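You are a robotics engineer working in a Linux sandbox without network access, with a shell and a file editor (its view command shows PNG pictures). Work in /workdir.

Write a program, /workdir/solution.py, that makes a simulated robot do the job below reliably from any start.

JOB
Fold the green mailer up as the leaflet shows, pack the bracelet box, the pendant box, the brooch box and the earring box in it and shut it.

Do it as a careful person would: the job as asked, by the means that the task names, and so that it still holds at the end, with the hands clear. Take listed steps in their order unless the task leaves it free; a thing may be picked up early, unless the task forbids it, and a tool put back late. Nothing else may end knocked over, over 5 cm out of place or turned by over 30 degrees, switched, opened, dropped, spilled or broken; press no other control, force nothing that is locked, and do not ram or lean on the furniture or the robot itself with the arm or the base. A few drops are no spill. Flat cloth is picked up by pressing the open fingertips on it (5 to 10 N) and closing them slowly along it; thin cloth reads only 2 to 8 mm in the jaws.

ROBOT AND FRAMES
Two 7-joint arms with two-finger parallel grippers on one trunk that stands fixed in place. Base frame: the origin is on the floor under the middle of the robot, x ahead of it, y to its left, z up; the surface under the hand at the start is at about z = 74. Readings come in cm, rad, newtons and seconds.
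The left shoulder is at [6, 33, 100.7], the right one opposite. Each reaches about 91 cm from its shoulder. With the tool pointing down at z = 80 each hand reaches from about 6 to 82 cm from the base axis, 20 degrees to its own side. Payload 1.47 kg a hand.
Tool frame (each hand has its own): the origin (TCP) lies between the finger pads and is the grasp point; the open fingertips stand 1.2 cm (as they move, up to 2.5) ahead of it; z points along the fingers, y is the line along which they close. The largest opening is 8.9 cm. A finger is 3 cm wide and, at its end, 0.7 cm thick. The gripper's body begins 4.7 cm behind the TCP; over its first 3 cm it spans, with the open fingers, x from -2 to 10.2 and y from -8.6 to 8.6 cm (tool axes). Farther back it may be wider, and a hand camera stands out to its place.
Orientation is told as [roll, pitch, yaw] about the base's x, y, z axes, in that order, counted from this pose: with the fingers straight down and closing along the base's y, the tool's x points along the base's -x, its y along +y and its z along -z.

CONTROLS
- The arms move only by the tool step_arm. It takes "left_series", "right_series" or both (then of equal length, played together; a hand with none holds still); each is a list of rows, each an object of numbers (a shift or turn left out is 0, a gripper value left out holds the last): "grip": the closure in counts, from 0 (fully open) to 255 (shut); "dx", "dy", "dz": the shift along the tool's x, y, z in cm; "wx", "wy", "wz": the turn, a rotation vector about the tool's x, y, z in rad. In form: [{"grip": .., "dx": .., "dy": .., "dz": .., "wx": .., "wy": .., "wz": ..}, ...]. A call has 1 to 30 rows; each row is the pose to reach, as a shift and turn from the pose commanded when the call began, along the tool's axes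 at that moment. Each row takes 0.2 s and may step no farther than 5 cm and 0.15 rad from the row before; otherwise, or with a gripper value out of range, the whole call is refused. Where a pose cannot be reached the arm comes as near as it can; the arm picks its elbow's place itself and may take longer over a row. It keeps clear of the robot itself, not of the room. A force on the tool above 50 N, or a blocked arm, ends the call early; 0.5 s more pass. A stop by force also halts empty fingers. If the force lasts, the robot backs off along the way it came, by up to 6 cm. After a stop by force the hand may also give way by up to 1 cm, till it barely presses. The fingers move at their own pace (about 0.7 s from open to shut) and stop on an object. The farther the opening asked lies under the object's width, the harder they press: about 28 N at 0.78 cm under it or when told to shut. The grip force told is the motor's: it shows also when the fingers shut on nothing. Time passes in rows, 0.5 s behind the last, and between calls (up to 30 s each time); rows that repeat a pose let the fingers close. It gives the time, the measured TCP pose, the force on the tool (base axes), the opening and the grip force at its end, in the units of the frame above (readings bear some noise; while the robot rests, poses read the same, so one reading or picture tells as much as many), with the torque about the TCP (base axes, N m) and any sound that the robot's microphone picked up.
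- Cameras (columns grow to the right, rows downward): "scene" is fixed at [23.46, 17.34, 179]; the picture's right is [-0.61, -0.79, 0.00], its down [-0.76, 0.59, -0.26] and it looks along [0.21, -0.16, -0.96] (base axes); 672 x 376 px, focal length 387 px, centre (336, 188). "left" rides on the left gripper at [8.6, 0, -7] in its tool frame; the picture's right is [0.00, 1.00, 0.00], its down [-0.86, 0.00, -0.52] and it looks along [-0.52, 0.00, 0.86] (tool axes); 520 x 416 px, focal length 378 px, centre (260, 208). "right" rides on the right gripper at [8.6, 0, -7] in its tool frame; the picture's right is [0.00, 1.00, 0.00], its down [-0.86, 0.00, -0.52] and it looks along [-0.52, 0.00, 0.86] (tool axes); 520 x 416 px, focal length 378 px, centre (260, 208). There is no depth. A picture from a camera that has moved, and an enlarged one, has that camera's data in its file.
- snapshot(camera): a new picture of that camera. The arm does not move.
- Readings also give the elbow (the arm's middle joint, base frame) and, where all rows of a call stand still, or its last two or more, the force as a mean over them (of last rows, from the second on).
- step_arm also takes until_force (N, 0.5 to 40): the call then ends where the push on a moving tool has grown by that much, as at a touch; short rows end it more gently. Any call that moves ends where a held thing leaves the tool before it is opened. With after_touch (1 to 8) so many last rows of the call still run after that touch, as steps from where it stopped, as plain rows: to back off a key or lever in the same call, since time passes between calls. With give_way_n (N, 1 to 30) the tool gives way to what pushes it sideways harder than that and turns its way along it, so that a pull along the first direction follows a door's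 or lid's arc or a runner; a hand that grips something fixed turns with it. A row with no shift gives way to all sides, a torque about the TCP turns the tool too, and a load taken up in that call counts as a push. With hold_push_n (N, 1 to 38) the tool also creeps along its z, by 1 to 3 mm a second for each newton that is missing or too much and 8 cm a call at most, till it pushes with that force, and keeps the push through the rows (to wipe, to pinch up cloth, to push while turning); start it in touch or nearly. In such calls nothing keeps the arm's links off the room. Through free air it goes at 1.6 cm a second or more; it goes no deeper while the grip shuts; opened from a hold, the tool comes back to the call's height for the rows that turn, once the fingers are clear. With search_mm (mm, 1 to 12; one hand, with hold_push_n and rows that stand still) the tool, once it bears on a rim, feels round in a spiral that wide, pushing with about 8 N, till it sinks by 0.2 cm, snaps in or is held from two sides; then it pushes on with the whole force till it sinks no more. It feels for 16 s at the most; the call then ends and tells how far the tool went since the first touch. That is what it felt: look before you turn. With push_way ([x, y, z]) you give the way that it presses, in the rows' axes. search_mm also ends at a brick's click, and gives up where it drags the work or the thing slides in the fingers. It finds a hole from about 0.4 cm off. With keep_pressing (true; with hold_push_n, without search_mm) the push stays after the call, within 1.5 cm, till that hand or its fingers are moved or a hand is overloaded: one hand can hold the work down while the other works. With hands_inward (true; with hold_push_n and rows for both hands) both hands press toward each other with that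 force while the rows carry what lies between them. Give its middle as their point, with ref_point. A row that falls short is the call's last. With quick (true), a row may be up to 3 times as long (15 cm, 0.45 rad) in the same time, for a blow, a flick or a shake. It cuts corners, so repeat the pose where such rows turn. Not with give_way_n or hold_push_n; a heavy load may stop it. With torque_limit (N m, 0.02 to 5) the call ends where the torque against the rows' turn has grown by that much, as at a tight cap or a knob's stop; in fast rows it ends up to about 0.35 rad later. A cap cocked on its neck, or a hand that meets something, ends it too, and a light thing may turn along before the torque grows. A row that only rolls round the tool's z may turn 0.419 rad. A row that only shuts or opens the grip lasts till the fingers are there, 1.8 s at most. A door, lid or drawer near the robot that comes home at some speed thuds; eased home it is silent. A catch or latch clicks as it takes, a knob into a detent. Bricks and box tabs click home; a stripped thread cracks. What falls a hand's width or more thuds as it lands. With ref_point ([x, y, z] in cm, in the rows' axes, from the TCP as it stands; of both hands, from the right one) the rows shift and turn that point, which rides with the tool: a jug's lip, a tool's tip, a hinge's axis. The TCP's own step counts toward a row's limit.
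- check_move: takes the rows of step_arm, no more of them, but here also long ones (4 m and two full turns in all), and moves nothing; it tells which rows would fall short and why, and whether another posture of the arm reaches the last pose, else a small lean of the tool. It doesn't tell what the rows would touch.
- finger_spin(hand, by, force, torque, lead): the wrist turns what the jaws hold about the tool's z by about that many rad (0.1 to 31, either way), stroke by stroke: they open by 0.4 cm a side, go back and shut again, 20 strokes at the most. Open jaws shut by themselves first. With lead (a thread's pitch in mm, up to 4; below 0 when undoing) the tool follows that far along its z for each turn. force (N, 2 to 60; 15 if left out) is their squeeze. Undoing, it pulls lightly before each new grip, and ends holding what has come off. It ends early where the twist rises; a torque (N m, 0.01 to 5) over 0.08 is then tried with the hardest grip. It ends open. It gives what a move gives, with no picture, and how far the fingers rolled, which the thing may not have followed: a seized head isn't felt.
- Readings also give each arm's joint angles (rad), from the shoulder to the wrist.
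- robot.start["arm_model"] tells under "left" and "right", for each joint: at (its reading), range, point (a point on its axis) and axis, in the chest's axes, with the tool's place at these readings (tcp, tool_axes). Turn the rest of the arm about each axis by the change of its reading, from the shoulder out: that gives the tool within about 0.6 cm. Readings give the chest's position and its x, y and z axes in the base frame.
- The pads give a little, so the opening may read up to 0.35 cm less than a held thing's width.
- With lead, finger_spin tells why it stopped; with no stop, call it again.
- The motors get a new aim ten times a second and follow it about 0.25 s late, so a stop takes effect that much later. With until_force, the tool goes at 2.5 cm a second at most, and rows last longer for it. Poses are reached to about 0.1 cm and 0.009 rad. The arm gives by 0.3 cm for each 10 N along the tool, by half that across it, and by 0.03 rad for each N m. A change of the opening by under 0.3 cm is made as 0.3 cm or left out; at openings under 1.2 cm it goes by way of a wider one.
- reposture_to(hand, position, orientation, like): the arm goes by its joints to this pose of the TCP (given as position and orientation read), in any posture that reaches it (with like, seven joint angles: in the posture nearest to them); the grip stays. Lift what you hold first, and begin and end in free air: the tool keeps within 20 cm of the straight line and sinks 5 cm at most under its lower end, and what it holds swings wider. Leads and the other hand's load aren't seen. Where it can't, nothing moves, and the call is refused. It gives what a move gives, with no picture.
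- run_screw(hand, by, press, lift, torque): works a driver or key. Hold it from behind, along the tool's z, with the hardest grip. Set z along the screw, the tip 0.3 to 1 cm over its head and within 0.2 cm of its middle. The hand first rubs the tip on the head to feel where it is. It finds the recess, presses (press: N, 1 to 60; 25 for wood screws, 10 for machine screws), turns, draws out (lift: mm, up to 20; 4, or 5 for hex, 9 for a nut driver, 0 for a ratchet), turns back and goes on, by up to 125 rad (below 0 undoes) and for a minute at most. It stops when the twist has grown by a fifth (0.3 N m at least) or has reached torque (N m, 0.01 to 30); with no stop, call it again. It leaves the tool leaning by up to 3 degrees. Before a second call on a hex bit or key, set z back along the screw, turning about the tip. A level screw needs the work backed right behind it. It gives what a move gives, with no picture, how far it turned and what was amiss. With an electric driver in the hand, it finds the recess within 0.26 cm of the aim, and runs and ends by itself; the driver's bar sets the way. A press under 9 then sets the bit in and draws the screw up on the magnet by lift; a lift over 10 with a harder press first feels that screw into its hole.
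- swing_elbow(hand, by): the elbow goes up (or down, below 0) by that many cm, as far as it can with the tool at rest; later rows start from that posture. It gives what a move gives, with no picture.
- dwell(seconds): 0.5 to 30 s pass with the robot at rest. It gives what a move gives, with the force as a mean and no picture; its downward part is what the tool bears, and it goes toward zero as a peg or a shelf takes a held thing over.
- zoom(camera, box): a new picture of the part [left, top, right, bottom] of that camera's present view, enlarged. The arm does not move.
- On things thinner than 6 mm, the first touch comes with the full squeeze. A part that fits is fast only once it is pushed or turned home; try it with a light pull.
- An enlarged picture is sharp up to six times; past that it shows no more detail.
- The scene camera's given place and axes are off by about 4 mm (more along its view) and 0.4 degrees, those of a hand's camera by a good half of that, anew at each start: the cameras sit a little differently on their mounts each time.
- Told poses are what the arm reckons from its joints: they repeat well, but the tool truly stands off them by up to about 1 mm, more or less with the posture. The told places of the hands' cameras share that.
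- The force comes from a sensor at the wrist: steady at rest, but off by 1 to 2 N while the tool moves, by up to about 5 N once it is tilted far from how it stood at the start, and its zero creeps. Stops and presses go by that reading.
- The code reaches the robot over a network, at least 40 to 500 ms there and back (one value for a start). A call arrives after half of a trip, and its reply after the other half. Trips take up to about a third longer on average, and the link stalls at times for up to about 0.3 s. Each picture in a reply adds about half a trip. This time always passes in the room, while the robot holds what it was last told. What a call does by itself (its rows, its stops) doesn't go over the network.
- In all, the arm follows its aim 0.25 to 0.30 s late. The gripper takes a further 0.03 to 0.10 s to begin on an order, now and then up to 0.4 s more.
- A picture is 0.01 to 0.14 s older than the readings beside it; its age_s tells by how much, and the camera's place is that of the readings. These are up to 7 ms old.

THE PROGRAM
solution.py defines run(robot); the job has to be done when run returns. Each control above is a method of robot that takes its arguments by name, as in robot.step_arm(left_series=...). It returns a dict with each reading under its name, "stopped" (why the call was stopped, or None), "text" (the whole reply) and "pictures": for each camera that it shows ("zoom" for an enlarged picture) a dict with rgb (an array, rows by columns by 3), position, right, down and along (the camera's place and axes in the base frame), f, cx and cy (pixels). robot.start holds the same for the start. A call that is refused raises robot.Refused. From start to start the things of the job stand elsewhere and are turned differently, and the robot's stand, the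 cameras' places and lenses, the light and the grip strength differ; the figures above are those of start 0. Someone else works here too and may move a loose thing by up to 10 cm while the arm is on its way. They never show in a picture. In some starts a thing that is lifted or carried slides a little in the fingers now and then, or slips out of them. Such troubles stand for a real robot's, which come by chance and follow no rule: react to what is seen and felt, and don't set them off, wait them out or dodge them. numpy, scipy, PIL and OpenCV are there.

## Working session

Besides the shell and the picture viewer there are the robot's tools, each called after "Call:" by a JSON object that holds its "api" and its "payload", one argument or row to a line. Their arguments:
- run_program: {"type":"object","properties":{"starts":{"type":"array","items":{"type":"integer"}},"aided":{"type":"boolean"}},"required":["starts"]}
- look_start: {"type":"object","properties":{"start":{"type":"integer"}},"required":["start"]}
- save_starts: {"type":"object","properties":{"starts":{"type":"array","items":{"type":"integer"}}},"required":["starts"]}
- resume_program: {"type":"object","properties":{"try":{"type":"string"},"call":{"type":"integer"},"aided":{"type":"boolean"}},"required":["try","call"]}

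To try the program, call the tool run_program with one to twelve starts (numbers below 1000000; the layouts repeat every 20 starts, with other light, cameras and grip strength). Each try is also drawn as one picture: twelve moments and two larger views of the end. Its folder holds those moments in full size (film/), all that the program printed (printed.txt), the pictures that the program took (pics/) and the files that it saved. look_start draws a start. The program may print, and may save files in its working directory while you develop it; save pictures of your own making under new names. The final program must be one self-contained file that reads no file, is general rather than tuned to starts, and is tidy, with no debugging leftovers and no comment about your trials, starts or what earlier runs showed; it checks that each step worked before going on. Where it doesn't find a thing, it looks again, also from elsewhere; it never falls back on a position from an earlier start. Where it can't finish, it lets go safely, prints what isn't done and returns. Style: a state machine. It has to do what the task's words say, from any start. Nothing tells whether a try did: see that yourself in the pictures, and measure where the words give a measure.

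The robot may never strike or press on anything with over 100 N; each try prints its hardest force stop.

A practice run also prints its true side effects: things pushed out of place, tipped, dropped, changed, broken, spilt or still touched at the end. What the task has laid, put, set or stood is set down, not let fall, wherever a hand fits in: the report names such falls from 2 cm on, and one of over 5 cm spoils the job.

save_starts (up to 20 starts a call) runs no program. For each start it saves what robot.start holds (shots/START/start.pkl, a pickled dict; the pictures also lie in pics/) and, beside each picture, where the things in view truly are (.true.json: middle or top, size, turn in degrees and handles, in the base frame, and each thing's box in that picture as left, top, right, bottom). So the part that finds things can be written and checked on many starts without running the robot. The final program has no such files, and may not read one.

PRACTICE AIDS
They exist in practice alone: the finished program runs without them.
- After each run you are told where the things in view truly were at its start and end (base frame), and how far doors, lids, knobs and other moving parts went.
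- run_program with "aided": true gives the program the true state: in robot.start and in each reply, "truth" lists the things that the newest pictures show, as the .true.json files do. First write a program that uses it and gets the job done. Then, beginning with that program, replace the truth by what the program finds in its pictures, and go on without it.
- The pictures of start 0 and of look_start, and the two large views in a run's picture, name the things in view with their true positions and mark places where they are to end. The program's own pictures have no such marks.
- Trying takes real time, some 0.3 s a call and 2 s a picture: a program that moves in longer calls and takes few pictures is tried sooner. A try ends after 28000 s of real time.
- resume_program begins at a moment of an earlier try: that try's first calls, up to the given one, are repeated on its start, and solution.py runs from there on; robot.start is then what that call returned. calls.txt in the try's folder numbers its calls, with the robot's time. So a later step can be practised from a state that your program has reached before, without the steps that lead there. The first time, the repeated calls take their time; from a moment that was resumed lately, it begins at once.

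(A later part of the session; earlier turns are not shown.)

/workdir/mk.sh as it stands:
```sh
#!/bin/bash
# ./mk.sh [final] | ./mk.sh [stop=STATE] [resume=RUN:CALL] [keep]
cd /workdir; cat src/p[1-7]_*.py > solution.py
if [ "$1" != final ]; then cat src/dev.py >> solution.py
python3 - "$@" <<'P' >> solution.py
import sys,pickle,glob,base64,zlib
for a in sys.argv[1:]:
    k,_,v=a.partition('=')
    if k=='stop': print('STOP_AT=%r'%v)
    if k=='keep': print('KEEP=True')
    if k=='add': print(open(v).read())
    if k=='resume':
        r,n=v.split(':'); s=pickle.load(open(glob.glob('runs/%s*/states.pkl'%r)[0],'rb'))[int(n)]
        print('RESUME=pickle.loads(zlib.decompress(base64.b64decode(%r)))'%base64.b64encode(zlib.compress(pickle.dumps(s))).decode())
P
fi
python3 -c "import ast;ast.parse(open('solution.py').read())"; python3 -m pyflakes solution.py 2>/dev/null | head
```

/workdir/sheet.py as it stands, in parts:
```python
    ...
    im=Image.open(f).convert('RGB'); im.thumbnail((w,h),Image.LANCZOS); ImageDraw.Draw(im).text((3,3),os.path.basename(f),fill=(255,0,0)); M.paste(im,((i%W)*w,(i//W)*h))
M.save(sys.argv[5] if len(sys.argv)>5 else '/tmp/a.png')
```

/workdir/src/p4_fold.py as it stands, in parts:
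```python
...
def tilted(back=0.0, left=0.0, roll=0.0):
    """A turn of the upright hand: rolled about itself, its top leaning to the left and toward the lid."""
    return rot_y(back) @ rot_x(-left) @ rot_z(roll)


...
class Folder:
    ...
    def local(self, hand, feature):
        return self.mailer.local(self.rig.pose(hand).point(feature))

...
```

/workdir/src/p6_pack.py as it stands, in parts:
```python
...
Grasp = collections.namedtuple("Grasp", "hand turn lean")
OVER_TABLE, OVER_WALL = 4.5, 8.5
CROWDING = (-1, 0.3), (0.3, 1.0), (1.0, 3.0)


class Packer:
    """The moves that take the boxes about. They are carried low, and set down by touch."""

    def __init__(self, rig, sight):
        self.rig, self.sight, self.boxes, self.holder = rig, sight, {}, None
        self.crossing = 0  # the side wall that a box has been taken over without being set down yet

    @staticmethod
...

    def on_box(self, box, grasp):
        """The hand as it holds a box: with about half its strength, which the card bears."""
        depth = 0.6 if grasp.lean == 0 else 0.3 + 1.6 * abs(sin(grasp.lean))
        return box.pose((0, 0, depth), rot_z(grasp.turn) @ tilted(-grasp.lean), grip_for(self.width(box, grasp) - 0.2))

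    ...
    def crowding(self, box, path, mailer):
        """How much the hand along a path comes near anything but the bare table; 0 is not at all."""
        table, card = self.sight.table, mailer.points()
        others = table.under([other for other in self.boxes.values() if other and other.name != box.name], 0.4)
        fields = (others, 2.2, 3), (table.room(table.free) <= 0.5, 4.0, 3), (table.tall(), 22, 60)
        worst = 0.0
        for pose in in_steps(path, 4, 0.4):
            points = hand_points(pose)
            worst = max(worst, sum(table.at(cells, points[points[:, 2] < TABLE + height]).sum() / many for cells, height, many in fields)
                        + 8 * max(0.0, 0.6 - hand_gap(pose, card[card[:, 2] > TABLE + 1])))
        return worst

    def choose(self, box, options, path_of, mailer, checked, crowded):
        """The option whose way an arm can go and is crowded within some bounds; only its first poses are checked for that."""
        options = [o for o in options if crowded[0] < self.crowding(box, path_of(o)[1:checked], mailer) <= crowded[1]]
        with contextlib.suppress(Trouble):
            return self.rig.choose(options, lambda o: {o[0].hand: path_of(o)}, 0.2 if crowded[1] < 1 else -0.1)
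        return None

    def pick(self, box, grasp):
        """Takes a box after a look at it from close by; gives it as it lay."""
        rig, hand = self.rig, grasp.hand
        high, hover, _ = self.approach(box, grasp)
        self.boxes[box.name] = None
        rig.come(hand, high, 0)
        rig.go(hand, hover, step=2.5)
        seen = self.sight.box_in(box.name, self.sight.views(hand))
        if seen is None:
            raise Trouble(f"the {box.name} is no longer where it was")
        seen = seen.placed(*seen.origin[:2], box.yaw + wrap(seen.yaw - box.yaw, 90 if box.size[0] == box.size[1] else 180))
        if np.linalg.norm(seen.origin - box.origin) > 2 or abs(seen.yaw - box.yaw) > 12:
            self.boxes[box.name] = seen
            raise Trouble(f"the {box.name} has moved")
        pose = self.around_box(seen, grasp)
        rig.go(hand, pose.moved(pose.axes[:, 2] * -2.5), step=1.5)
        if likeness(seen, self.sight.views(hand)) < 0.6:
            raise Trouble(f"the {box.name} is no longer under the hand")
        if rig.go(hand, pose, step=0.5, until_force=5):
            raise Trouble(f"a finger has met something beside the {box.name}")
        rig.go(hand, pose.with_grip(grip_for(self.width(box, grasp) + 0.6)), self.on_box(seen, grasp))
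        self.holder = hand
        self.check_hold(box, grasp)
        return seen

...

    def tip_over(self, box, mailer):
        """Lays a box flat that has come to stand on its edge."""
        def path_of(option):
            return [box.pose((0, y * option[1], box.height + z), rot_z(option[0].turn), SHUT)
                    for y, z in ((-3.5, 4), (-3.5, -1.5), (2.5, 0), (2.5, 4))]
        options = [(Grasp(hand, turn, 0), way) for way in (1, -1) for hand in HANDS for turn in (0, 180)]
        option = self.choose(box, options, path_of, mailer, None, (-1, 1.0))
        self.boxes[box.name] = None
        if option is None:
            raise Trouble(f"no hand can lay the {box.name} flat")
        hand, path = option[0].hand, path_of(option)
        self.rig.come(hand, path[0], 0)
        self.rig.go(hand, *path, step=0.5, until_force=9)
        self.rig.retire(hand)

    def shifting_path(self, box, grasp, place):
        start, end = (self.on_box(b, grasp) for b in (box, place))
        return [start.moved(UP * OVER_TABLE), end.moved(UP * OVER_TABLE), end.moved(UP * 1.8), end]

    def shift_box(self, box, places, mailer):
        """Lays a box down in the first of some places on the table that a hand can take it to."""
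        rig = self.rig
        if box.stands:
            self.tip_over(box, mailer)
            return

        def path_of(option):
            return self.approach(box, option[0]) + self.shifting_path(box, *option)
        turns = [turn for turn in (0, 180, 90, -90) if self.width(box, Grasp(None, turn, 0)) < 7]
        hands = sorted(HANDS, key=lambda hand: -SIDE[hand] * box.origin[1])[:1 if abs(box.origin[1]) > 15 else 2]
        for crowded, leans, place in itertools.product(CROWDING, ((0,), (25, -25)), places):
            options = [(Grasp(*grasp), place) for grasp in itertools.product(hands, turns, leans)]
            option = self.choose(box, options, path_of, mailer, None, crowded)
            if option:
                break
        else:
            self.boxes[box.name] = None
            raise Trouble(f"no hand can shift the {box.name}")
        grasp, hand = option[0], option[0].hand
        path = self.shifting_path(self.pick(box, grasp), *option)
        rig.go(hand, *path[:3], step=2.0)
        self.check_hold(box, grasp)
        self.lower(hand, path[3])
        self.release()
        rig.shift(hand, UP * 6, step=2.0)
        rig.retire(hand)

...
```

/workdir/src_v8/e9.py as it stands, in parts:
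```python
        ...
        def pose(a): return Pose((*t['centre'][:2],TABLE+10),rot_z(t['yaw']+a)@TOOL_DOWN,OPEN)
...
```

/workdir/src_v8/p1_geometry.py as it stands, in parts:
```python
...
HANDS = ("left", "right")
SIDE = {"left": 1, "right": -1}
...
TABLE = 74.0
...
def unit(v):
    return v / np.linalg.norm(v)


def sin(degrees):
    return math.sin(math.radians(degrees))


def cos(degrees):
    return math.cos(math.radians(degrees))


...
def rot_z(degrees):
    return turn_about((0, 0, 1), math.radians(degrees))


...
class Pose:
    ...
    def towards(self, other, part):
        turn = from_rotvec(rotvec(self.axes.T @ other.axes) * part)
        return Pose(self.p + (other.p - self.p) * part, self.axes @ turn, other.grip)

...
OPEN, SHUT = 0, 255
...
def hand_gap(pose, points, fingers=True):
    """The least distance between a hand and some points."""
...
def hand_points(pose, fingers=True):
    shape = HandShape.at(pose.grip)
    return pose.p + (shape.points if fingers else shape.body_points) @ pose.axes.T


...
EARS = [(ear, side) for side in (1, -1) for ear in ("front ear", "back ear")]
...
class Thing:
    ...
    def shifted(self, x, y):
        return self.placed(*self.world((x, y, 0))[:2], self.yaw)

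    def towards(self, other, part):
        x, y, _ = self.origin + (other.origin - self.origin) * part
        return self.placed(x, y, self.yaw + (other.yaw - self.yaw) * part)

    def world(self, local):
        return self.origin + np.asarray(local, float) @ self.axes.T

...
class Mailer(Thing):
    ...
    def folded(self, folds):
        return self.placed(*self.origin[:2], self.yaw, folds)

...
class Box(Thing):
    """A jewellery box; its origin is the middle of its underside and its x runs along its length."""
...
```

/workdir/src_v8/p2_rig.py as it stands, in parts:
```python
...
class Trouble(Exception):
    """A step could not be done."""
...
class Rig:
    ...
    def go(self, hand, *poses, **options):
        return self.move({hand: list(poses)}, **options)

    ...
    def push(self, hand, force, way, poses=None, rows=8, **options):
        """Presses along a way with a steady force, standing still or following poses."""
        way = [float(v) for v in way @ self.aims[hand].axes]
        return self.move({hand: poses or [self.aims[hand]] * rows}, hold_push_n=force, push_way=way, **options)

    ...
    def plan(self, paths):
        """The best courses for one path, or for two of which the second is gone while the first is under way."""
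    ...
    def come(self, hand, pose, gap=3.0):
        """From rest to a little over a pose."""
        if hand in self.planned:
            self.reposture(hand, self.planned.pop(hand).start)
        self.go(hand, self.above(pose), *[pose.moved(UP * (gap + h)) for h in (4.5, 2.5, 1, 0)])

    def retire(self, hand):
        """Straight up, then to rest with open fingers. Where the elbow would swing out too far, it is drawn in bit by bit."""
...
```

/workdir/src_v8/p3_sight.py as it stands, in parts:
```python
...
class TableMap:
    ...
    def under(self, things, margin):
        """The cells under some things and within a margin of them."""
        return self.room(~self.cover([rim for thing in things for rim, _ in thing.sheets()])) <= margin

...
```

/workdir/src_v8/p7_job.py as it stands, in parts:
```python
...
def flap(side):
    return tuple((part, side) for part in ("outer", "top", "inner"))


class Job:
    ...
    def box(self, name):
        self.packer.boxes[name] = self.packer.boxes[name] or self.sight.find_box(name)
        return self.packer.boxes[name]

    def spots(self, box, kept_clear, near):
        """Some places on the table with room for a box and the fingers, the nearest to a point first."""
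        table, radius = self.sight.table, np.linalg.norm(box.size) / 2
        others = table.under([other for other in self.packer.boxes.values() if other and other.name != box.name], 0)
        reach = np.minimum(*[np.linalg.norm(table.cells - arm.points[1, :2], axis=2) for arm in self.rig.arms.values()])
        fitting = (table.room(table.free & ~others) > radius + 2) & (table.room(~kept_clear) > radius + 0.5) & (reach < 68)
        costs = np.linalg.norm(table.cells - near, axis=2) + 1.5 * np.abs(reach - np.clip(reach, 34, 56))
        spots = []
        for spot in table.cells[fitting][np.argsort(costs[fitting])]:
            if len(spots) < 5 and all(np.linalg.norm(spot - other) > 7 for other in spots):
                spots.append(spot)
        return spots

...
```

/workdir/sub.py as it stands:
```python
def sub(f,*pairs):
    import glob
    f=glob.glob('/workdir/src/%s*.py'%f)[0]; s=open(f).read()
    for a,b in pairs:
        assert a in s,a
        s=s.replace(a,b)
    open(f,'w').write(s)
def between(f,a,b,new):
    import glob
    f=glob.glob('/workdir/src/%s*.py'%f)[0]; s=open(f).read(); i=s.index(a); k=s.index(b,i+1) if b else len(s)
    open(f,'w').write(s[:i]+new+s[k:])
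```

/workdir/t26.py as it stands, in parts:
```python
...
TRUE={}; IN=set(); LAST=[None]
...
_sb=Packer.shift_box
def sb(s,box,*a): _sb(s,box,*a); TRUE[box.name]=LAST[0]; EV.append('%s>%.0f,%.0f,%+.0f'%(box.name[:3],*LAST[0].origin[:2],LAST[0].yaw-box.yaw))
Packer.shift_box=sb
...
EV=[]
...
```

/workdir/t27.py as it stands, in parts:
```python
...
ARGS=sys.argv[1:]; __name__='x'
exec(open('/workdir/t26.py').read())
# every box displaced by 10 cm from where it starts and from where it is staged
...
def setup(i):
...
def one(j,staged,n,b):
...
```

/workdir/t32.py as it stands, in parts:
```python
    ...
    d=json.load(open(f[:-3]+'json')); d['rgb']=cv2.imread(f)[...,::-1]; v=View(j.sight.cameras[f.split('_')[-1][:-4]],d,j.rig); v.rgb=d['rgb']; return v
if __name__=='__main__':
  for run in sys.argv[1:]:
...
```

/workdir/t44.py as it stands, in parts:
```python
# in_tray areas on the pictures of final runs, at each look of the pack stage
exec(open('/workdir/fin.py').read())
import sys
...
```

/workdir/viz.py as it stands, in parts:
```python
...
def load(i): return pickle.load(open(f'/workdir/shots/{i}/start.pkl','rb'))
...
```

```bash
cd /workdir && cat > ed.py <<'E'
exec(open('sub.py').read())
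s=open('src/p6_pack.py').read()
a=s.index('    def tip_over(self'); b=s.index('    def shifting_path')
s=s[:a]+'''    def push(self, box, ways, stroke, mailer):
        """Pushes a box with the shut fingers in the first of some ways (degrees from its length) that a hand can go."""
        def path_of(option):
            grasp, way, toward = option
            start, turn = -box.size[1 if way % 180 else 0] / 2 - 2.6, rot_z(toward) @ tilted(grasp.lean, 0, grasp.turn)
            return [box.pose(rot_z(way) @ (start + on, 0, box.height + over), turn, SHUT) for on, over in stroke]
        options = [(Grasp(hand, turn, lean), way, way + toward) for way in ways for hand in hands_for(box)
                   for lean, toward in ((0, 90), (35, 0), (35, 90), (35, -90), (35, 180)) for turn in QUARTERS]
        option = self.choose(box, options, path_of, mailer, None, (-1, 1.0))
        self.boxes[box.name] = None
        if option is None:
            raise Trouble(f"no hand can get at the {box.name}")
        hand, path = option[0].hand, path_of(option)
        self.rig.come(hand, path[0], 0)
        self.rig.go(hand, *path, step=0.5, until_force=9)
        self.rig.retire(hand)

    def rake(self, box, goal, mailer):
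        """Draws a box that no hand can grip a bit of the way toward a point, over free table."""
        table = self.sight.table
        taken = ~table.free | table.under([mailer, *self.others(box)], 0.5)
        ends = {way: box.shifted(8 * cos(way), 8 * sin(way)) for way in QUARTERS}
        ways = sorted(ends, key=lambda way: np.linalg.norm(ends[way].origin - goal))[:2]
        ways = [way for way in ways if not (table.under([box.towards(ends[way], 0.5), ends[way]], 0) & taken).any()]
        self.push(box, ways, RAKING, mailer)

'''+s[b:]
open('src/p6_pack.py','w').write(s)
sub('p6',
('''CROWDING = (-1, 0.3), (0.3, 1.0), (1.0, 3.0)
''','''CROWDING = (-1, 0.3), (0.3, 1.0), (1.0, 3.0)
QUARTERS = 0, 180, 90, -90
# Strokes of a fingertip that starts beside a box: how far on it goes, and how high over the box's top.
TIPPING, RAKING = ((0, 4), (0, -1.5), (6, 0), (6, 4)), ((0, 4), (0, -0.65), (9, -0.65), (8, 4))


def hands_for(box):
    """The hand on a box's side of the table; near the middle, the other one too."""
    return sorted(HANDS, key=lambda hand: -SIDE[hand] * box.origin[1])[:1 if abs(box.origin[1]) > 15 else 2]
'''),
('''    def on_box(self, box, grasp):''','''    def others(self, box):
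        return [other for other in self.boxes.values() if other and other.name != box.name]

    def on_box(self, box, grasp):'''),
('''        others = table.under([other for other in self.boxes.values() if other and other.name != box.name], 0.4)
        fields = (others, 2.2, 3),''','''        fields = (table.under(self.others(box), 0.4), 2.2, 3),'''),
('''        """Lays a box down in the first of some places on the table that a hand can take it to."""''',
 '''        """Lays a box down in the first of some places on the table that a hand can take it to.
        One that stands on its edge is only laid flat, and one that cannot be gripped is only drawn nearer."""'''),
('self.tip_over(box, mailer)','self.push(box, (90, -90), TIPPING, mailer)'),
('for turn in (0, 180, 90, -90) if self.width','for turn in QUARTERS if self.width'),
('''        hands = sorted(HANDS, key=lambda hand: -SIDE[hand] * box.origin[1])[:1 if abs(box.origin[1]) > 15 else 2]
''',''),
('itertools.product(hands, turns, leans)','itertools.product(hands_for(box), turns, leans)'),
('''            self.boxes[box.name] = None
            raise Trouble(f"no hand can shift the {box.name}")
''','''            self.rake(box, rig.rest_place[hands_for(box)[0]], mailer)
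            return
'''))
sub('p7',('table.under([other for other in self.packer.boxes.values() if other and other.name != box.name], 0)','table.under(self.packer.others(box), 0)'))
E
python3 ed.py && python3 - <<'E'
s=open('/workdir/t26.py').read()
s=s.replace("def sb(s,box,*a): _sb(s,box,*a); TRUE[box.name]=LAST[0]; EV.append('%s>%.0f,%.0f,%+.0f'%(box.name[:3],*LAST[0].origin[:2],LAST[0].yaw-box.yaw))",
"""_ch=Packer.choose
def ch(s,box,options,*a):
    o=_ch(s,box,options,*a)
    if o and len(o)==3: LAST[0]=box.shifted(7.3*cos(o[1]),7.3*sin(o[1])); EV.append('rake%s%d,%d'%(tuple(o[0]),o[1],o[2]-o[1]))
    return o
Packer.choose=ch
def sb(s,box,*a): _sb(s,box,*a); TRUE[box.name]=LAST[0]; EV.append('%s>%.0f,%.0f,%+.0f'%(box.name[:3],*LAST[0].origin[:2],LAST[0].yaw-box.yaw))""")
open('/workdir/t26.py','w').write(s)
E
cat > t28.py <<'E'
import sys
C=eval(sys.argv[1]); sys.argv=sys.argv[:1]
exec(open('/workdir/t27.py').read())
for i,n,x,y,yaw in C:
    j,first,staged=setup(i); t0=time.time(); n+=' box'
    print(i,n,one(j,staged,n,Box(n,(x,y,TABLE),yaw)),*EV,'%.0fs'%(time.time()-t0),flush=True)
E
export OMP_NUM_THREADS=1 OPENBLAS_NUM_THREADS=1; timeout 560 python3 t28.py "[(3,'bracelet',57,41.5,169),(0,'bracelet',26.1,38.7,41),(4,'bracelet',55.4,7.9,88),(13,'pendant',87.2,-25.9,49),(3,'bracelet',57,43.5,169),(3,'earring',40,44,20)]"
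```

```text
3 bracelet box True rake('left', 180, 35)90,0 bra>56,34,+0 BRA 18s
0 bracelet box True rake('left', 0, 35)-90,0 bra>31,33,+0 BRA 19s
   !! pack no hand can get at the bracelet box
   !! pack no hand can get at the bracelet box
4 bracelet box False 22s
   !! pack no hand can get at the pendant box
   !! pack no hand can get at the pendant box
13 pendant box False 37s
   !! pack no hand can get at the bracelet box
   !! pack no hand can get at the bracelet box
3 bracelet box False rake('left', 180, 35)0,90 bra>50,45,+0 26s
3 earring box True ear>48,20,+30 EAR 5s
```

```bash
cd /workdir && cat > ed.py <<'E'
exec(open('sub.py').read())
sub('p6',
('''            grasp, way, toward = option
            start, turn = -box.size[1 if way % 180 else 0] / 2 - 2.6, rot_z(toward) @ tilted(grasp.lean, 0, grasp.turn)
''','''            grasp, way, aside = option
            start, turn = -box.size[1 if way % 180 else 0] / 2, rot_z(way) @ tilted(grasp.lean, aside, grasp.turn)
'''),
('''        options = [(Grasp(hand, turn, lean), way, way + toward) for way in ways for hand in hands_for(box)
                   for lean, toward in ((0, 90), (35, 0), (35, 90), (35, -90), (35, 180)) for turn in QUARTERS]
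''','''        options = [(Grasp(hand, turn, lean), way, aside) for way, hand, aside, lean, turn in
                   itertools.product(ways, hands_for(box), (0, 30, -30), (0, 40, -40), (90, -90))]
'''),
('''# Strokes of a fingertip that starts beside a box: how far on it goes, and how high over the box's top.
TIPPING, RAKING = ((0, 4), (0, -1.5), (6, 0), (6, 4)), ((0, 4), (0, -0.65), (9, -0.65), (8, 4))
''','''# Strokes of a fingertip that pushes a box: how far past the box's side it is, and how high over its top.
TIPPING = (-2.6, 4), (-2.6, -1.5), (3.4, 0), (3.4, 4)
RAKING = (-2.1, 4), (-2.1, -0.7), (6.5, -0.7), (5.5, 4)
'''))
E
python3 ed.py; sed -i "s/o\[2\]-o\[1\]/o[2]/" t26.py; export OMP_NUM_THREADS=1 OPENBLAS_NUM_THREADS=1; timeout 560 python3 t28.py "[(3,'bracelet',57,41.5,169),(0,'bracelet',26.1,38.7,41),(4,'bracelet',55.4,7.9,88),(13,'pendant',84,-25.9,49),(3,'bracelet',57,43.5,169),(3,'bracelet',37,43,10),(3,'bracelet',47,42,35),(3,'bracelet',70,42,0)]"
```

```text
3 bracelet box True rake('left', -90, 40)90,0 bra>56,34,+0 BRA 14s
0 bracelet box True rake('left', 90, 40)-90,0 bra>31,33,+0 BRA 20s
4 bracelet box True rake('left', -90, 40)0,-30 bra>56,15,+0 bra>51,26,+0 BRA 12s
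13 pendant box True pen>48,-24,+30 PEN 8s
   !! pack no hand can get at the bracelet box
   !! pack no hand can get at the bracelet box
3 bracelet box False rake('left', -90, 0)0,30 bra>50,45,+0 23s
3 bracelet box False rake('left', 90, 40)0,-30 bra>44,44,+0 rake('left', -90, 0)180,30 bra>37,43,+0 rake('left', 90, 40)0,-30 bra>44,44,+0 rake('left', -90, 0)180,30 bra>37,43,+0 rake('left', 90, 40)0,-30 bra>44,44,+0 rake('left', -90, 0)180,30 bra>37,43,+0 rake('left', 90, 40)0,-30 bra>44,44,+0 rake('left', -90, 0)180,30 bra>37,43,+0 97s
3 bracelet box True bra>50,23,-30 BRA 12s
3 bracelet box False rake('left', -90, 40)180,30 bra>63,42,+0 rake('left', -90, 0)180,30 bra>55,42,+0 rake('left', -90, 0)180,30 bra>48,42,+0 rake('left', -90, 0)180,30 bra>41,42,+0 rake('left', 90, 0)0,-30 bra>48,42,+0 rake('left', -90, 0)180,30 bra>41,42,+0 rake('left', 90, 0)0,-30 bra>48,42,+0 rake('left', -90, 0)180,30 bra>41,42,+0 161s
```

```bash
cd /workdir && cat > t29.py <<'E'
import sys
exec(open('/workdir/t27.py').read())
for i in (3,2,14,4):
    j,first,staged=setup(i); t=j.sight.table
    print(i,WALL[i],j.rig.room_width['left'],[(x,t.cells[0,t.free[int((x-10)*2)],1].max(),t.cells[0,t.bare[int((x-10)*2)],1].max()) for x in (30,40,50,60,70)])
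    if i==3:
      m=j.bench.folded({**dict.fromkeys([*flap(1),*flap(-1),*EARS,'front','back'],90.)})
      for y in (42,43,44):
        b=Box('bracelet box',(55,y,TABLE),0)
        for roll in (90,-90):
            path=[b.pose(rot_z(-90)@(-2+on,0,1.7+over),rot_z(-90)@tilted(40,0,roll),SHUT) for on,over in RAKING]
            print(y,roll,j.packer.crowding(b,path[1:],m),j.rig.plan({'left':path})[0],hand_points(path[1])[:,1].max())
E
python3 t29.py
```

```text
3 49 49.0 [(30, np.float64(48.0), np.float64(49.0)), (40, np.float64(48.0), np.float64(49.0)), (50, np.float64(48.0), np.float64(49.0)), (60, np.float64(48.0), np.float64(48.5)), (70, np.float64(45.0), np.float64(45.0))]
42 90 0.0 0.7636010272568294 46.69917508401291
42 -90 0.0 0.7637620647070107 46.69917508401291
43 90 0.0 -0.33640443403530684 47.69917508401291
43 -90 0.0 -0.33622759061018537 47.69917508401291
44 90 4.333333333333333 -1.4364470207753242 48.69917508401291
44 -90 4.333333333333333 -1.4362589953297613 48.69917508401291
2 49 48.5 [(30, np.float64(48.0), np.float64(48.5)), (40, np.float64(48.0), np.float64(48.5)), (50, np.float64(48.0), np.float64(48.5)), (60, np.float64(48.0), np.float64(48.5)), (70, np.float64(48.0), np.float64(48.5))]
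14 49 53.5 [(30, np.float64(52.5), np.float64(53.5)), (40, np.float64(52.5), np.float64(53.5)), (50, np.float64(52.5), np.float64(53.0)), (60, np.float64(53.0), np.float64(53.5)), (70, np.float64(53.0), np.float64(53.5))]
4 54 53.5 [(30, np.float64(53.0), np.float64(53.5)), (40, np.float64(52.5), np.float64(53.5)), (50, np.float64(53.0), np.float64(53.5)), (60, np.float64(52.5), np.float64(53.5)), (70, np.float64(52.5), np.float64(53.5))]
```

```bash
cd /workdir && cat > ed.py <<'E'
exec(open('sub.py').read())
s=open('src/p6_pack.py').read()
a=s.index('    def rake(self'); b=s.index('    def shifting_path')
s=s[:a]+'''    def rake(self, box, mailer):
        """Draws a box that no hand can grip over free table, toward where the hand moves with ease."""
        table, goal = self.sight.table, unit(box.local(self.rig.rest_place[hands_for(box)[0]])[:2])
        taken, ways = ~table.free | table.under([mailer, *self.others(box)], 0.5), []
        for gain, way in sorted(((goal @ (cos(way), sin(way)), way) for way in QUARTERS), reverse=True):
            sweep = table.under([box.shifted(length * cos(way), length * sin(way)) for length in (4, 8)], 0)
            if gain > 0.5 and not (sweep & taken).any():
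                ways.append(way)
        self.push(box, ways, RAKING, mailer)

'''+s[b:]
open('src/p6_pack.py','w').write(s)
sub('p6',('self.rake(box, rig.rest_place[hands_for(box)[0]], mailer)','self.rake(box, mailer)'))
E
python3 ed.py; cat > t29.py <<'E'
exec(open('/workdir/off.py').read())
b=Box('bracelet box',(55,30,TABLE),0)
pts=b.world([(x,y,z) for x in np.linspace(-5.5,5.5,23) for y in np.linspace(-2,2,9) for z in (.9,1.7)])
for way in (0,90):
  for lean in (0,35,40,-40):
    for aside in (0,30,-30):
        p=b.pose(rot_z(way)@(-b.size[way//90]/2-2.1,0,1.0),rot_z(way)@tilted(lean,aside,90),SHUT)
        print(way,lean,aside,'low %.2f'%(hand_points(p)[:,2].min()-74),'body low %.2f'%(hand_points(p,False)[:,2].min()-74),'gap %.2f'%hand_gap(p,pts),'body %.2f'%hand_gap(p,pts,False))
E
python3 t29.py; cat src/x_drop.py; cat src/x_exp.py
```

```text
0 0 0 low 1.00 body low 4.74 gap 0.72 body 3.16
0 0 30 low 0.20 body low 3.49 gap 0.72 body 2.30
0 0 -30 low 0.20 body low 3.43 gap 0.72 body 2.30
0 35 0 low 0.55 body low 3.10 gap -0.06 body 1.42
0 35 30 low -0.10 body low 2.09 gap -0.06 body 1.05
0 35 -30 low -0.10 body low 2.07 gap -0.06 body 1.05
0 40 0 low 0.50 body low 2.41 gap -0.22 body 0.73
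0 40 30 low -0.12 body low 1.43 gap -0.22 body 0.57
0 40 -30 low -0.12 body low 1.43 gap -0.22 body 0.57
0 -40 0 low 0.50 body low 2.41 gap 1.51 body 4.00
0 -40 30 low -0.12 body low 1.43 gap 0.99 body 3.60
0 -40 -30 low -0.12 body low 1.43 gap 0.99 body 3.60
90 0 0 low 1.00 body low 4.74 gap 0.72 body 3.16
90 0 30 low 0.20 body low 3.49 gap 0.72 body 1.99
90 0 -30 low 0.20 body low 3.43 gap 0.72 body 1.99
90 35 0 low 0.55 body low 3.10 gap -0.06 body 1.57
90 35 30 low -0.10 body low 2.09 gap -0.06 body 0.55
90 35 -30 low -0.10 body low 2.07 gap -0.06 body 0.55
90 40 0 low 0.50 body low 2.41 gap -0.22 body 1.22
90 40 30 low -0.12 body low 1.43 gap -0.22 body 0.25
90 40 -30 low -0.12 body low 1.43 gap -0.22 body 0.25
90 -40 0 low 0.50 body low 2.41 gap 1.51 body 4.00
90 -40 30 low -0.12 body low 1.43 gap 0.99 body 3.41
90 -40 -30 low -0.12 body low 1.43 gap 0.99 body 3.41
DROPS={'pendant box':[],'earring box':[],'brooch box':[],'bracelet box':[6.5]}
_pp=Packer.pack_box
def pack_box(self,box,option,mailer):
    if not DROPS[box.name]: return _pp(self,box,option,mailer)
    rig,grasp,hand=self.rig,option[0],option[0].hand
    box=self.pick(box,grasp); lifted,arrived,turned,over,end=self.packing_path(box,*option,mailer)
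    a,b=(abs(mailer.local(p.p)[1]) for p in (turned,over)); y=DROPS[box.name].pop(0)
    rig.go(hand,lifted,arrived,turned,turned.towards(over,(a-y)/(a-b)),step=2.5); rig.grip(hand,grip_for(rig.width(hand)+1.2)); rig.shift(hand,UP*2)
    t=TRUTH[box.name]; log('  !! DROPPED',box.name,y,mailer.local(t['centre']),t['yaw'],t['tilt'])
    self.check_hold(box,grasp)
Packer.pack_box=pack_box

def lower(self,hand,pose):
    j=JOB[0]; m=j.folder.mailer
    rig=self.rig; rig.go(hand,pose.moved(UP*-1.5),step=0.4)
    self.release(); rig.sync(hand); base=rig.aims[hand]
    roll=90 if np.linalg.norm(m.pose((0,0,0),tilted(0,0,90),0).axes-base.axes)<1 else -90
    for lean,x in ((-5,-1.5),(-8,-0.9),(-2.5,-1.7),(0,-2.1)):
        trace('   lean',lean)
        for dx,z in ((0,3),(0,1.0),(-1.2,1.0),(1.2,1.0),(0,1.0),(0,3)):
            rig.go(hand,m.pose((x+dx,0,z),tilted(lean,0,roll),base.grip),step=0.3)
    rig.shift(hand,UP*7,step=1.5); rig.retire(hand)
    raise Halt()
Packer.lower=lower
```

```bash
cd /workdir && cat > ed.py <<'E'
exec(open('sub.py').read())
sub('p6',('RAKING = (-2.1, 4), (-2.1, -0.7), (6.5, -0.7), (5.5, 4)','RAKING = (-2.6, 4), (-2.6, -0.5), (6.5, -0.5), (5.5, 4)'))
E
python3 ed.py; export OMP_NUM_THREADS=1 OPENBLAS_NUM_THREADS=1; timeout 560 python3 t28.py "[(3,'bracelet',57,41.5,169),(0,'bracelet',26.1,38.7,41),(4,'bracelet',55.4,7.9,88),(3,'bracelet',70,41,0)]"; ./mk.sh stop=lid_flaps
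```

```text
3 bracelet box True rake('left', -90, 40)90,0 bra>56,34,+0 BRA 14s
0 bracelet box True rake('left', 90, 40)-90,0 bra>31,33,+0 BRA 15s
   !! pack no hand can get at the bracelet box
   !! pack no hand can get at the bracelet box
4 bracelet box False 15s
3 bracelet box True rake('left', -90, 40)180,30 bra>63,41,+0 rake('left', 90, 0)180,30 bra>55,41,+0 rake('left', 90, 0)180,30 bra>48,41,+0 rake('left', 90, 40)-90,0 bra>48,34,+0 BRA 59s
```

Call:
{"api": "run_program", "payload": {
  "starts": [123],
  "aided": true
}}

```text
start 123: the program ran to its end; ended at 857 s after 422 calls; force stops 0; side effects: none; picture: runs/093_start123/film.png
truly, at the start (base frame, cm): green mailer middle [35.1, -8.5, 74.1], turned -88.0 degrees; bracelet box middle [56.9, 22.5, 74.8], turned 169.0 degrees; green mailer inside top [35.5, -8.5, 74.3], turned -88.0 degrees; pendant box middle [26.7, -38.7, 74.8], turned 5.0 degrees; brooch box middle [45.8, -32.0, 74.8], turned 108.0 degrees; earring box middle [29.1, 17.2, 74.8], turned -61.0 degrees; green mailer left back ear middle [43.2, 3.7, 74.1], turned to 0.0 degrees (shut 90.0, open 0.0); green mailer left lid wing middle [51.9, 2.8, 74.1], turned to 0.0 degrees (shut 90.0, open 0.0); green mailer left wall top middle [34.6, 7.6, 74.1], turned to 0.0 degrees (shut 90.0, open 0.0); green mailer left inner wall middle [34.5, 10.8, 74.1], turned to 0.0 degrees (shut 90.0, open 0.0); green mailer left outer wall middle [34.7, 4.3, 74.1], turned to -0.0 degrees (shut 90.0, open 0.0); green mailer right wall top middle [35.5, -24.6, 74.1], turned to 0.0 degrees (shut 90.0, open 0.0); green mailer right back ear middle [43.8, -20.3, 74.1], turned to 0.0 degrees (shut 90.0, open 0.0); green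 mailer right outer wall middle [35.4, -21.3, 74.1], turned to -0.0 degrees (shut 90.0, open 0.0); green mailer right inner wall middle [35.6, -27.8, 74.1], turned to 0.0 degrees (shut 90.0, open 0.0); green mailer back wall middle [43.7, -8.3, 74.1], turned to -0.0 degrees (shut 90.0, open 0.0)
truly, at the end (base frame, cm): green mailer middle [43.1, -3.5, 74.1], turned -91.0 degrees; bracelet box middle [42.0, -3.4, 75.1], turned 90.0 degrees; green mailer inside top [43.5, -3.5, 74.3], turned -91.0 degrees; pendant box middle [46.3, -3.9, 75.9], turned 89.0 degrees; brooch box middle [41.7, -6.7, 76.8], turned -91.0 degrees; earring box middle [41.7, -0.3, 76.8], turned -90.0 degrees; green mailer right lid wing middle [48.9, -14.5, 85.6], turned to 0.1 degrees (shut 90.0, open 0.0); green mailer tuck flap middle [49.1, -3.6, 93.6], turned to 1.0 degrees (shut 90.0, open 0.0); green mailer right wall top middle [43.0, -13.1, 80.0], turned to 92.1 degrees (shut 90.0, open 0.0); green mailer left lid wing middle [49.1, 7.3, 85.6], turned to 0.3 degrees (shut 90.0, open 0.0); green mailer right outer wall middle [43.0, -13.4, 77.1], turned to 89.5 degrees (shut 90.0, open 0.0); green mailer right front ear middle [39.8, -13.0, 77.0], turned to 89.5 degrees (shut 90.0, open 0.0); green mailer right inner wall middle [43.0, -12.7, 77.1], turned to 87.2 degrees (shut 90.0, open 0.0); green mailer right back ear middle [46.2, -13.1, 77.0], turned to 89.5 degrees (shut 90.0, open 0.0); green mailer lid middle [49.0, -3.6, 85.5], turned to -0.8 degrees (shut 90.0, open 0.0); green mailer left wall top middle [43.2, 6.0, 80.1], turned to 87.6 degrees (shut 90.0, open 0.0)
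truly, parts that move: green mailer left back ear turns from 90 (shut) to 0 (open) degrees: 0 at the start, -36.1 to 146 on the way, 89.5 at the end; green mailer left lid wing turns from 90 (shut) to 0 (open) degrees: 0 at the start, 0 to 0.3 on the way, 0.3 at the end; green mailer left wall top turns from 90 (shut) to 0 (open) degrees: 0 at the start, 0 to 98.1 on the way, 87.6 at the end; green mailer left inner wall turns from 90 (shut) to 0 (open) degrees: 0 at the start, 0 to 109.2 on the way, 91.7 at the end; green mailer left outer wall turns from 90 (shut) to 0 (open) degrees: -0 at the start, -0 to 90.5 on the way, 89.5 at the end; green mailer right wall top turns from 90 (shut) to 0 (open) degrees: 0 at the start, -0.4 to 99.1 on the way, 92.1 at the end; green mailer right back ear turns from 90 (shut) to 0 (open) degrees: 0 at the start, -36.1 to 146.2 on the way, 89.5 at the end; green mailer right outer wall turns from 90 (shut) to 0 (open) degrees: -0 at the start, -0 to 90.4 on the way, 89.5 at the end
Trying to pack the boxes: the brooch box is not properly in the fingers.
```

```bash
cd /workdir && awk '/^PACK/{p=1} p' runs/093_start123/trace.txt | grep -vE "truth|marks|repo" | sed -E 's/ fr[=~].*//' | cut -c1-130 | head -56 | tail -46
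```

```text
   MOVED #321 bracelet box [57.0, 31.1, 74.9] [41.6, 20.5, 79.3]
   like slide_in_hand bra 0.95
   slide [-0. -0.  0.]
   #325 step l 12 [-1.59  0.03  9.1 ] F [ 0.1  0.  -0.2] w3.92 | [-0.03  0.04  0.1 ] 0
   MOVED #325 bracelet box [41.6, 20.5, 79.3] [41.9, -3.5, 83.3]
   #326 step l 17 [-1.47 -0.03  1.13] F [0.6 0.2 0.3] w3.92 until=6 | [-0.23 -0.06  0.1 ] 0
   MOVED #326 bracelet box [41.9, -3.5, 83.3] [42.0, -3.5, 75.3]
   #327 step l 1 [-1.6   0.02  1.18] F [ 0.2  0.  -0.2] w4.47 | [-0.63 -0.06  0.1 ] 0
   #328 step l 5 [-1.61 -0.01  8.21] F [-0.   0.1  0.1] w4.47 | [-0.63 -0.06  0.1 ] 0
   #329 step l 6 [-1.64 -0.02 25.8 ] F [ 0.  -0.3 -0.1] w8.87 | [-0.63 -0.06  0.1 ] 0
   put bra [57. 31.] [-1.83  0.04  1.1 ] 0
PACK #330 t704
   seen [42.9 -3.6 -0.2] L0.92 err [ 0.  -0.  -0.2] li -0(-1)
   in True
PACK #333 t704
   seen [42.9 -3.6 -0.1] L0.92 err [ 0.  -0.  -0.1] li -0(-1)
   #335 step r 6 [ -3.01 -33.28  14.16] F [-0.5  0.6 -0.4] w8.87 | [-0.01  0.01  0.1 ] 0
   #336 step r 6 [-16.49 -31.98   9.18] F [-0.9  0.7 -0.6] w8.87 | [-0.01  0.01  0.1 ] 0
   box pendant box 1  [ 26.7 -38.9   5. ] err [-0.  -0.2 -0. ]
   #338 step r 4 [-16.19 -34.04   3.93] F [-0.7  0.6 -0.6] w8.47 | [-0.01  0.01  0.1 ] 0
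   like pick pen 0.97
   #340 step r 5 [-16.22 -35.01   1.61] F [-1.1  0.4 -0.3] w8.47 until=5 | [-0.01  0.01  0.1 ] 0
   #341 step r 2 [-16.08 -35.31   1.02] F [-1.   0.5 -0.2] w6.12 | [-0.01  0.01  0.1 ] 0
   #342 step r 21 [ -1.16 -24.04   5.5 ] F [-0.4  1.4  0.1] w6.12 | [-0.01  0.01  0.1 ] 0
   MOVED #342 pendant box [26.8, -38.7, 74.9] [41.5, -27.7, 79.3]
   #343 step r 1 [ -1.18 -23.98   5.48] F [-0.5  1.4  0.2] w6.12 | [-0.01  0.01  0.1 ] 0
   like slide_in_hand pen 0.89
   slide [ 1.16 -0.    0.  ]
   #347 step r 12 [0.81 0.01 9.44] F [-0.5  1.7 -0.5] w6.12 | [-0.01  0.01  0.1 ] 0
   MOVED #347 pendant box [41.5, -27.6, 79.3] [43.5, -3.6, 83.3]
   #348 step r 13 [ 0.79 -0.02  3.42] F [-0.5  1.7  0.2] w6.12 until=6 | [-0.01  0.01  0.1 ] 0
   MOVED #348 pendant box [43.5, -3.6, 83.3] [43.5, -3.6, 77.3]
   #349 step r 6 [2.87 0.04 3.4 ] F [-0.3  1.7  0. ] w6.12 | [-0.01  0.01  0.1 ] 0
   MOVED #349 pendant box [43.5, -3.6, 77.3] [45.6, -3.6, 77.2]
   #350 step r 5 [ 2.93 -0.02  2.95] F [-0.7  1.6  0.3] w6.12 until=6 | [-0.01  0.01  0.1 ] 0
   #351 step r 4 [ 2.29 -0.39  3.75] F [-0.4  1.3  0.7] w6.12 | [-0.01  0.01  0.1 ] 0
   #352 step r 6 [ 2.3  -0.41  2.83] F [-0.4  1.   0.4] w6.12 until=6 | [-0.11  0.01  0.1 ] 0
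   #353 step r 4 [ 1.84 -0.94  3.67] F [-0.2  1.2  0.5] w6.12 | [-0.11  0.01  0.1 ] 0
   #354 step r 6 [ 1.94 -0.92  2.76] F [-0.5  1.6  0.5] w6.09 until=6 | [-0.11  0.01  0.1 ] 0
   #355 step r 4 [ 1.56 -0.37  3.54] F [-0.4  1.5  0.6] w6.09 | [-0.11  0.01  0.1 ] 0
   #356 step r 6 [ 1.6  -0.31  2.77] F [-0.4  1.7  1.2] w6.12 until=6 | [-0.11  0.01  0.1 ] 0
   #357 step r 1 [ 1.48 -0.42  2.91] F [-0.3  1.6  0.6] w6.73 | [-0.11  0.01  0.1 ] 0
   #358 step r 5 [ 1.45 -0.47  9.9 ] F [-0.4  1.4  0.5] w6.73 | [-0.11  0.01  0.1 ] 0
   #359 step r 5 [ 1.16 -0.46 25.9 ] F [-0.3  1.4  0.7] w8.87 | [-0.11  0.01  0.1 ] 0
   put pen [ 27. -39.] [ 1.69 -0.28  2.3 ] 0
PACK #360 t753
```

```bash
cd /workdir && grep -h -A1 "like slide_in_hand" runs/091*/trace.txt runs/079*/trace.txt | grep -v '^--' | paste - - | awk '{print $3,$4,$6,$7,$8,$9,$10}' | sort | uniq -c | sort -k2,2 | awk '{printf "%s; ",$0} END{print ""}' | tr -s ' '; cat fin.py; grep -n "snapshot" runs/093_start123/calls.txt | sed -n '60,90p' | cut -c1-70
```

```text
 1 bra 0.93 [ 0. -0. 0.] ; 1 bra 0.94 [-0. -0. -0.] ; 1 bra 0.94 [-0. -0. 0.] ; 1 bra 0.95 [ 0. -0. 0.] ; 1 bra 0.95 [-0. -0. 0.] ; 1 bra 0.95 [-0. 0. 0.] ; 2 bra 0.96 [ 0. 0. -0.] ; 1 bro 0.93 [-0.37 0. -0. ] ; 1 bro 0.94 [ 0. -0. -0.] ; 1 bro 0.94 [ 0. -0. 0.] ; 1 bro 0.94 [-0. -0. -0.] ; 1 bro 0.94 [-0. -0. 0.] ; 1 bro 0.95 [-0. 0. -0.] ; 2 bro 0.94 [-0. 0. -0.] ; 1 ear 0.96 [-0. -0. 0.] ; 1 ear 0.97 [-0. 0. -0.] ; 1 ear 0.98 [-0. -0. -0.] ; 1 ear 0.98 [-0. 0. 0.] ; 1 ear 0.99 [-0. -0. 0.] ; 1 ear 0.99 [-0. 0. -0.] ; 2 ear 0.99 [-0. 0. 0.] ; 1 pen 0.97 [-0.32 -0. -0. ] ; 1 pen 0.98 [0.67 0.01 0. ] ; 1 pen 0.99 [ 0. -0. 0.] ; 1 pen 1.00 [ 0.6 -0.01 0. ]; 1 pen 1.00 [-0.52 -0. -0. ] ; 3 pen 1.00 [ 0. -0. 0.] ; 
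# offline views from the pics of a final-build run
exec(open('/workdir/off.py').read())
import json,os
from PIL import Image
def fjob(d):
    d='/workdir/runs/'+d; j=Job(FR(int(d.split('start')[1])%20)); j.dir=d; j.rig.reply=dict(j.rig.reply); return j
def fview(j,name):
    cam=name.split('_')[1]; p=json.load(open(f'{j.dir}/pics/{name}.json')); p['rgb']=np.array(Image.open(f'{j.dir}/pics/{name}.png').convert('RGB'))
    r=j.rig.reply
    for h in HANDS:
        q=j.rig.rest[h]; arm=j.rig.arms[h]; tcp,tool=arm.forward(q)[:2]
        if h==cam:
            C=np.column_stack([p[k] for k in ('right','down','along')]); T=np.column_stack([(0,1,0),(-0.8555,0,-0.5179),(-0.5179,0,0.8555)])
            tool=C@T.T; tcp=np.array(p['position'])-tool@(8.6,0,-7)
            q2=arm.solve(Pose(tcp,tool,OPEN),q); q=q if q2 is None else q2
        r[h+'_joint angles']=list(q); r[h+'_position']=list(tcp); r[h+'_orientation']=list(Rotation.from_matrix(tool@TOOL_DOWN).as_euler('xyz')); r[h+'_gripper_width']=8.89
    v=View(j.sight.cameras[cam],p,j.rig); v.rgb=p['rgb']; return v
def names(j,a,b): return [os.path.basename(f)[:-4] for f in sorted(glob.glob(j.dir+'/pics/*.png')) if a<=int(os.path.basename(f)[:3])<=b]
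def fsurvey(j):
    N=names(j,1,999); k=next(i for i,n in enumerate(N) if 'scene' in n); V=[fview(j,n) for n in N[:k+1]]
    j.sight.views_from=lambda *a: []; j.sight.views=lambda *a: V
    j.folder.mailer,j.packer.boxes=j.sight.survey(2); del j.sight.views, j.sight.views_from
    return V
249:249 512.6 s snapshot
250:250 512.8 s snapshot
278:278 582.9 s snapshot
279:279 583.1 s snapshot
280:280 583.4 s snapshot
283:283 601.7 s snapshot
284:284 601.9 s snapshot
310:310 664.1 s snapshot
311:311 664.4 s snapshot
312:312 664.6 s snapshot
316:316 676.0 s snapshot
318:318 678.0 s snapshot
322:322 686.8 s snapshot
323:323 687.0 s snapshot
324:324 687.3 s snapshot
331:331 704.4 s snapshot
332:332 704.7 s snapshot
333:333 704.9 s snapshot
337:337 714.0 s snapshot
339:339 716.0 s snapshot
344:344 725.1 s snapshot
345:345 725.4 s snapshot
346:346 725.7 s snapshot
361:361 753.6 s snapshot
362:362 753.8 s snapshot
363:363 754.1 s snapshot
367:367 761.1 s snapshot
369:369 763.0 s snapshot
378:378 783.8 s snapshot
379:379 784.0 s snapshot
380:380 784.3 s snapshot
```

```bash
cd /workdir && cat > t30.py <<'E'
exec(open('/workdir/fin.py').read())
def inhand(d):
    out=[]
    P=sorted(glob.glob(d+'/pics/*.png'))
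    for a,b in zip(P,P[1:]):
        if 'scene' in a: continue
        p=json.load(open(a[:-3]+'json'))
        C=np.column_stack([p[k] for k in ('right','down','along')]); T=np.column_stack([(0,1,0),(-0.8555,0,-0.5179),(-0.5179,0,0.8555)])
        tool=C@T.T; tcp=np.array(p['position'])-tool@(8.6,0,-7)
        if 80.2<tcp[2]<82.2 and abs(tcp[0]-42)<3.5 and 19<abs(tcp[1])<29: out.append((os.path.basename(a)[:-4],tcp,tool))
    return out
if __name__=='__main__':
  T=[]
  for d in sorted(glob.glob('runs/09[123]*')):
    for n,tcp,tool in inhand(d):
        if abs(tool[2,2])<0.95:
            im=cv2.imread(f'{d}/pics/{n}.png'); cv2.putText(im,d[5:]+' '+n,(5,25),0,.8,(0,0,255),2); T.append(cv2.resize(im,(260,208)))
  T+=[T[0]*0]*(-len(T)%6)
  cv2.imwrite('/tmp/a.png',np.vstack([np.hstack(T[i:i+6]) for i in range(0,len(T),6)]))
E
python3 t30.py
```

```text
(no output)
```

View /tmp/a.png

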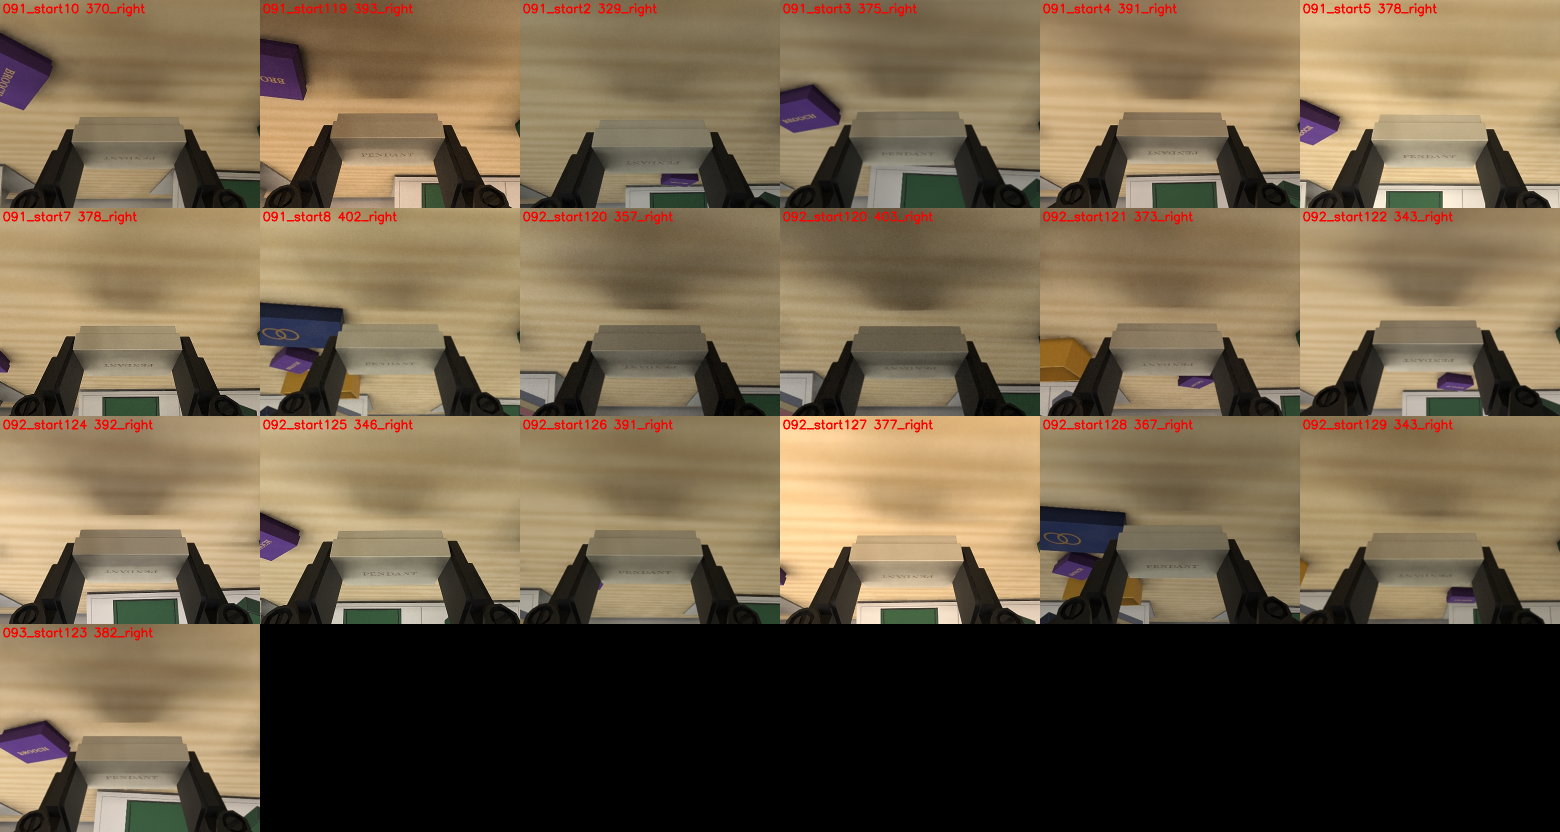

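```bash
cd /workdir && awk '/^# 349 /{p=1} /^# 357 /{p=0} p' runs/093_start123/texts.txt | grep -E "^#|right_torque|right_ft|stopped" | cut -c1-260; grep -c "" /dev/null; for f in runs/07[5-9]*/trace.txt runs/08*/trace.txt runs/09*/trace.txt; do n=$(grep -E "step" $f | awk '/until=6/{if(NR-l==2 && prev ~ /step . 4 /)c++; l=NR} {prev=$0} END{print c+0}'); [ $n -gt 0 ] && echo $f $n; done
```

```text
# 349 step_arm time_s: 734.2
right_ft_force: [-0.3, 1.7, 0.0]
right_torque: [-0.2, -0.05, -0.12]
# 350 step_arm time_s: 735.5
right_ft_force: [-0.7, 1.6, 0.3]
right_torque: [-0.17, -0.09, -0.11]
stopped in row 3 (right hand): the force on the tool changed by as much as was asked; the commanded pose now lies on the row's line, as far along as the tool got
# 351 step_arm time_s: 737.0
right_ft_force: [-0.4, 1.3, 0.7]
right_torque: [-0.12, -0.03, -0.1]
# 352 step_arm time_s: 738.4
right_ft_force: [-0.4, 1.0, 0.4]
right_torque: [-0.09, -0.05, -0.08]
stopped in row 4 (right hand): the force on the tool changed by as much as was asked; the commanded pose now lies on the row's line, as far along as the tool got
# 353 step_arm time_s: 739.9
right_ft_force: [-0.2, 1.2, 0.5]
right_torque: [-0.1, -0.02, -0.09]
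# 354 step_arm time_s: 741.4
right_ft_force: [-0.5, 1.6, 0.5]
right_torque: [-0.18, -0.06, -0.12]
stopped in row 4 (right hand): the force on the tool changed by as much as was asked; the commanded pose now lies on the row's line, as far along as the tool got
# 355 step_arm time_s: 742.9
right_ft_force: [-0.4, 1.5, 0.6]
right_torque: [-0.15, -0.03, -0.11]
# 356 step_arm time_s: 744.2
right_ft_force: [-0.4, 1.7, 1.2]
right_torque: [-0.24, -0.01, -0.14]
stopped in row 4 (right hand): the force on the tool changed by as much as was asked; the commanded pose now lies on the row's line, as far along as the tool got
0
runs/076_start17/trace.txt 3
runs/090_start26/trace.txt 3
runs/093_start123/trace.txt 3
```

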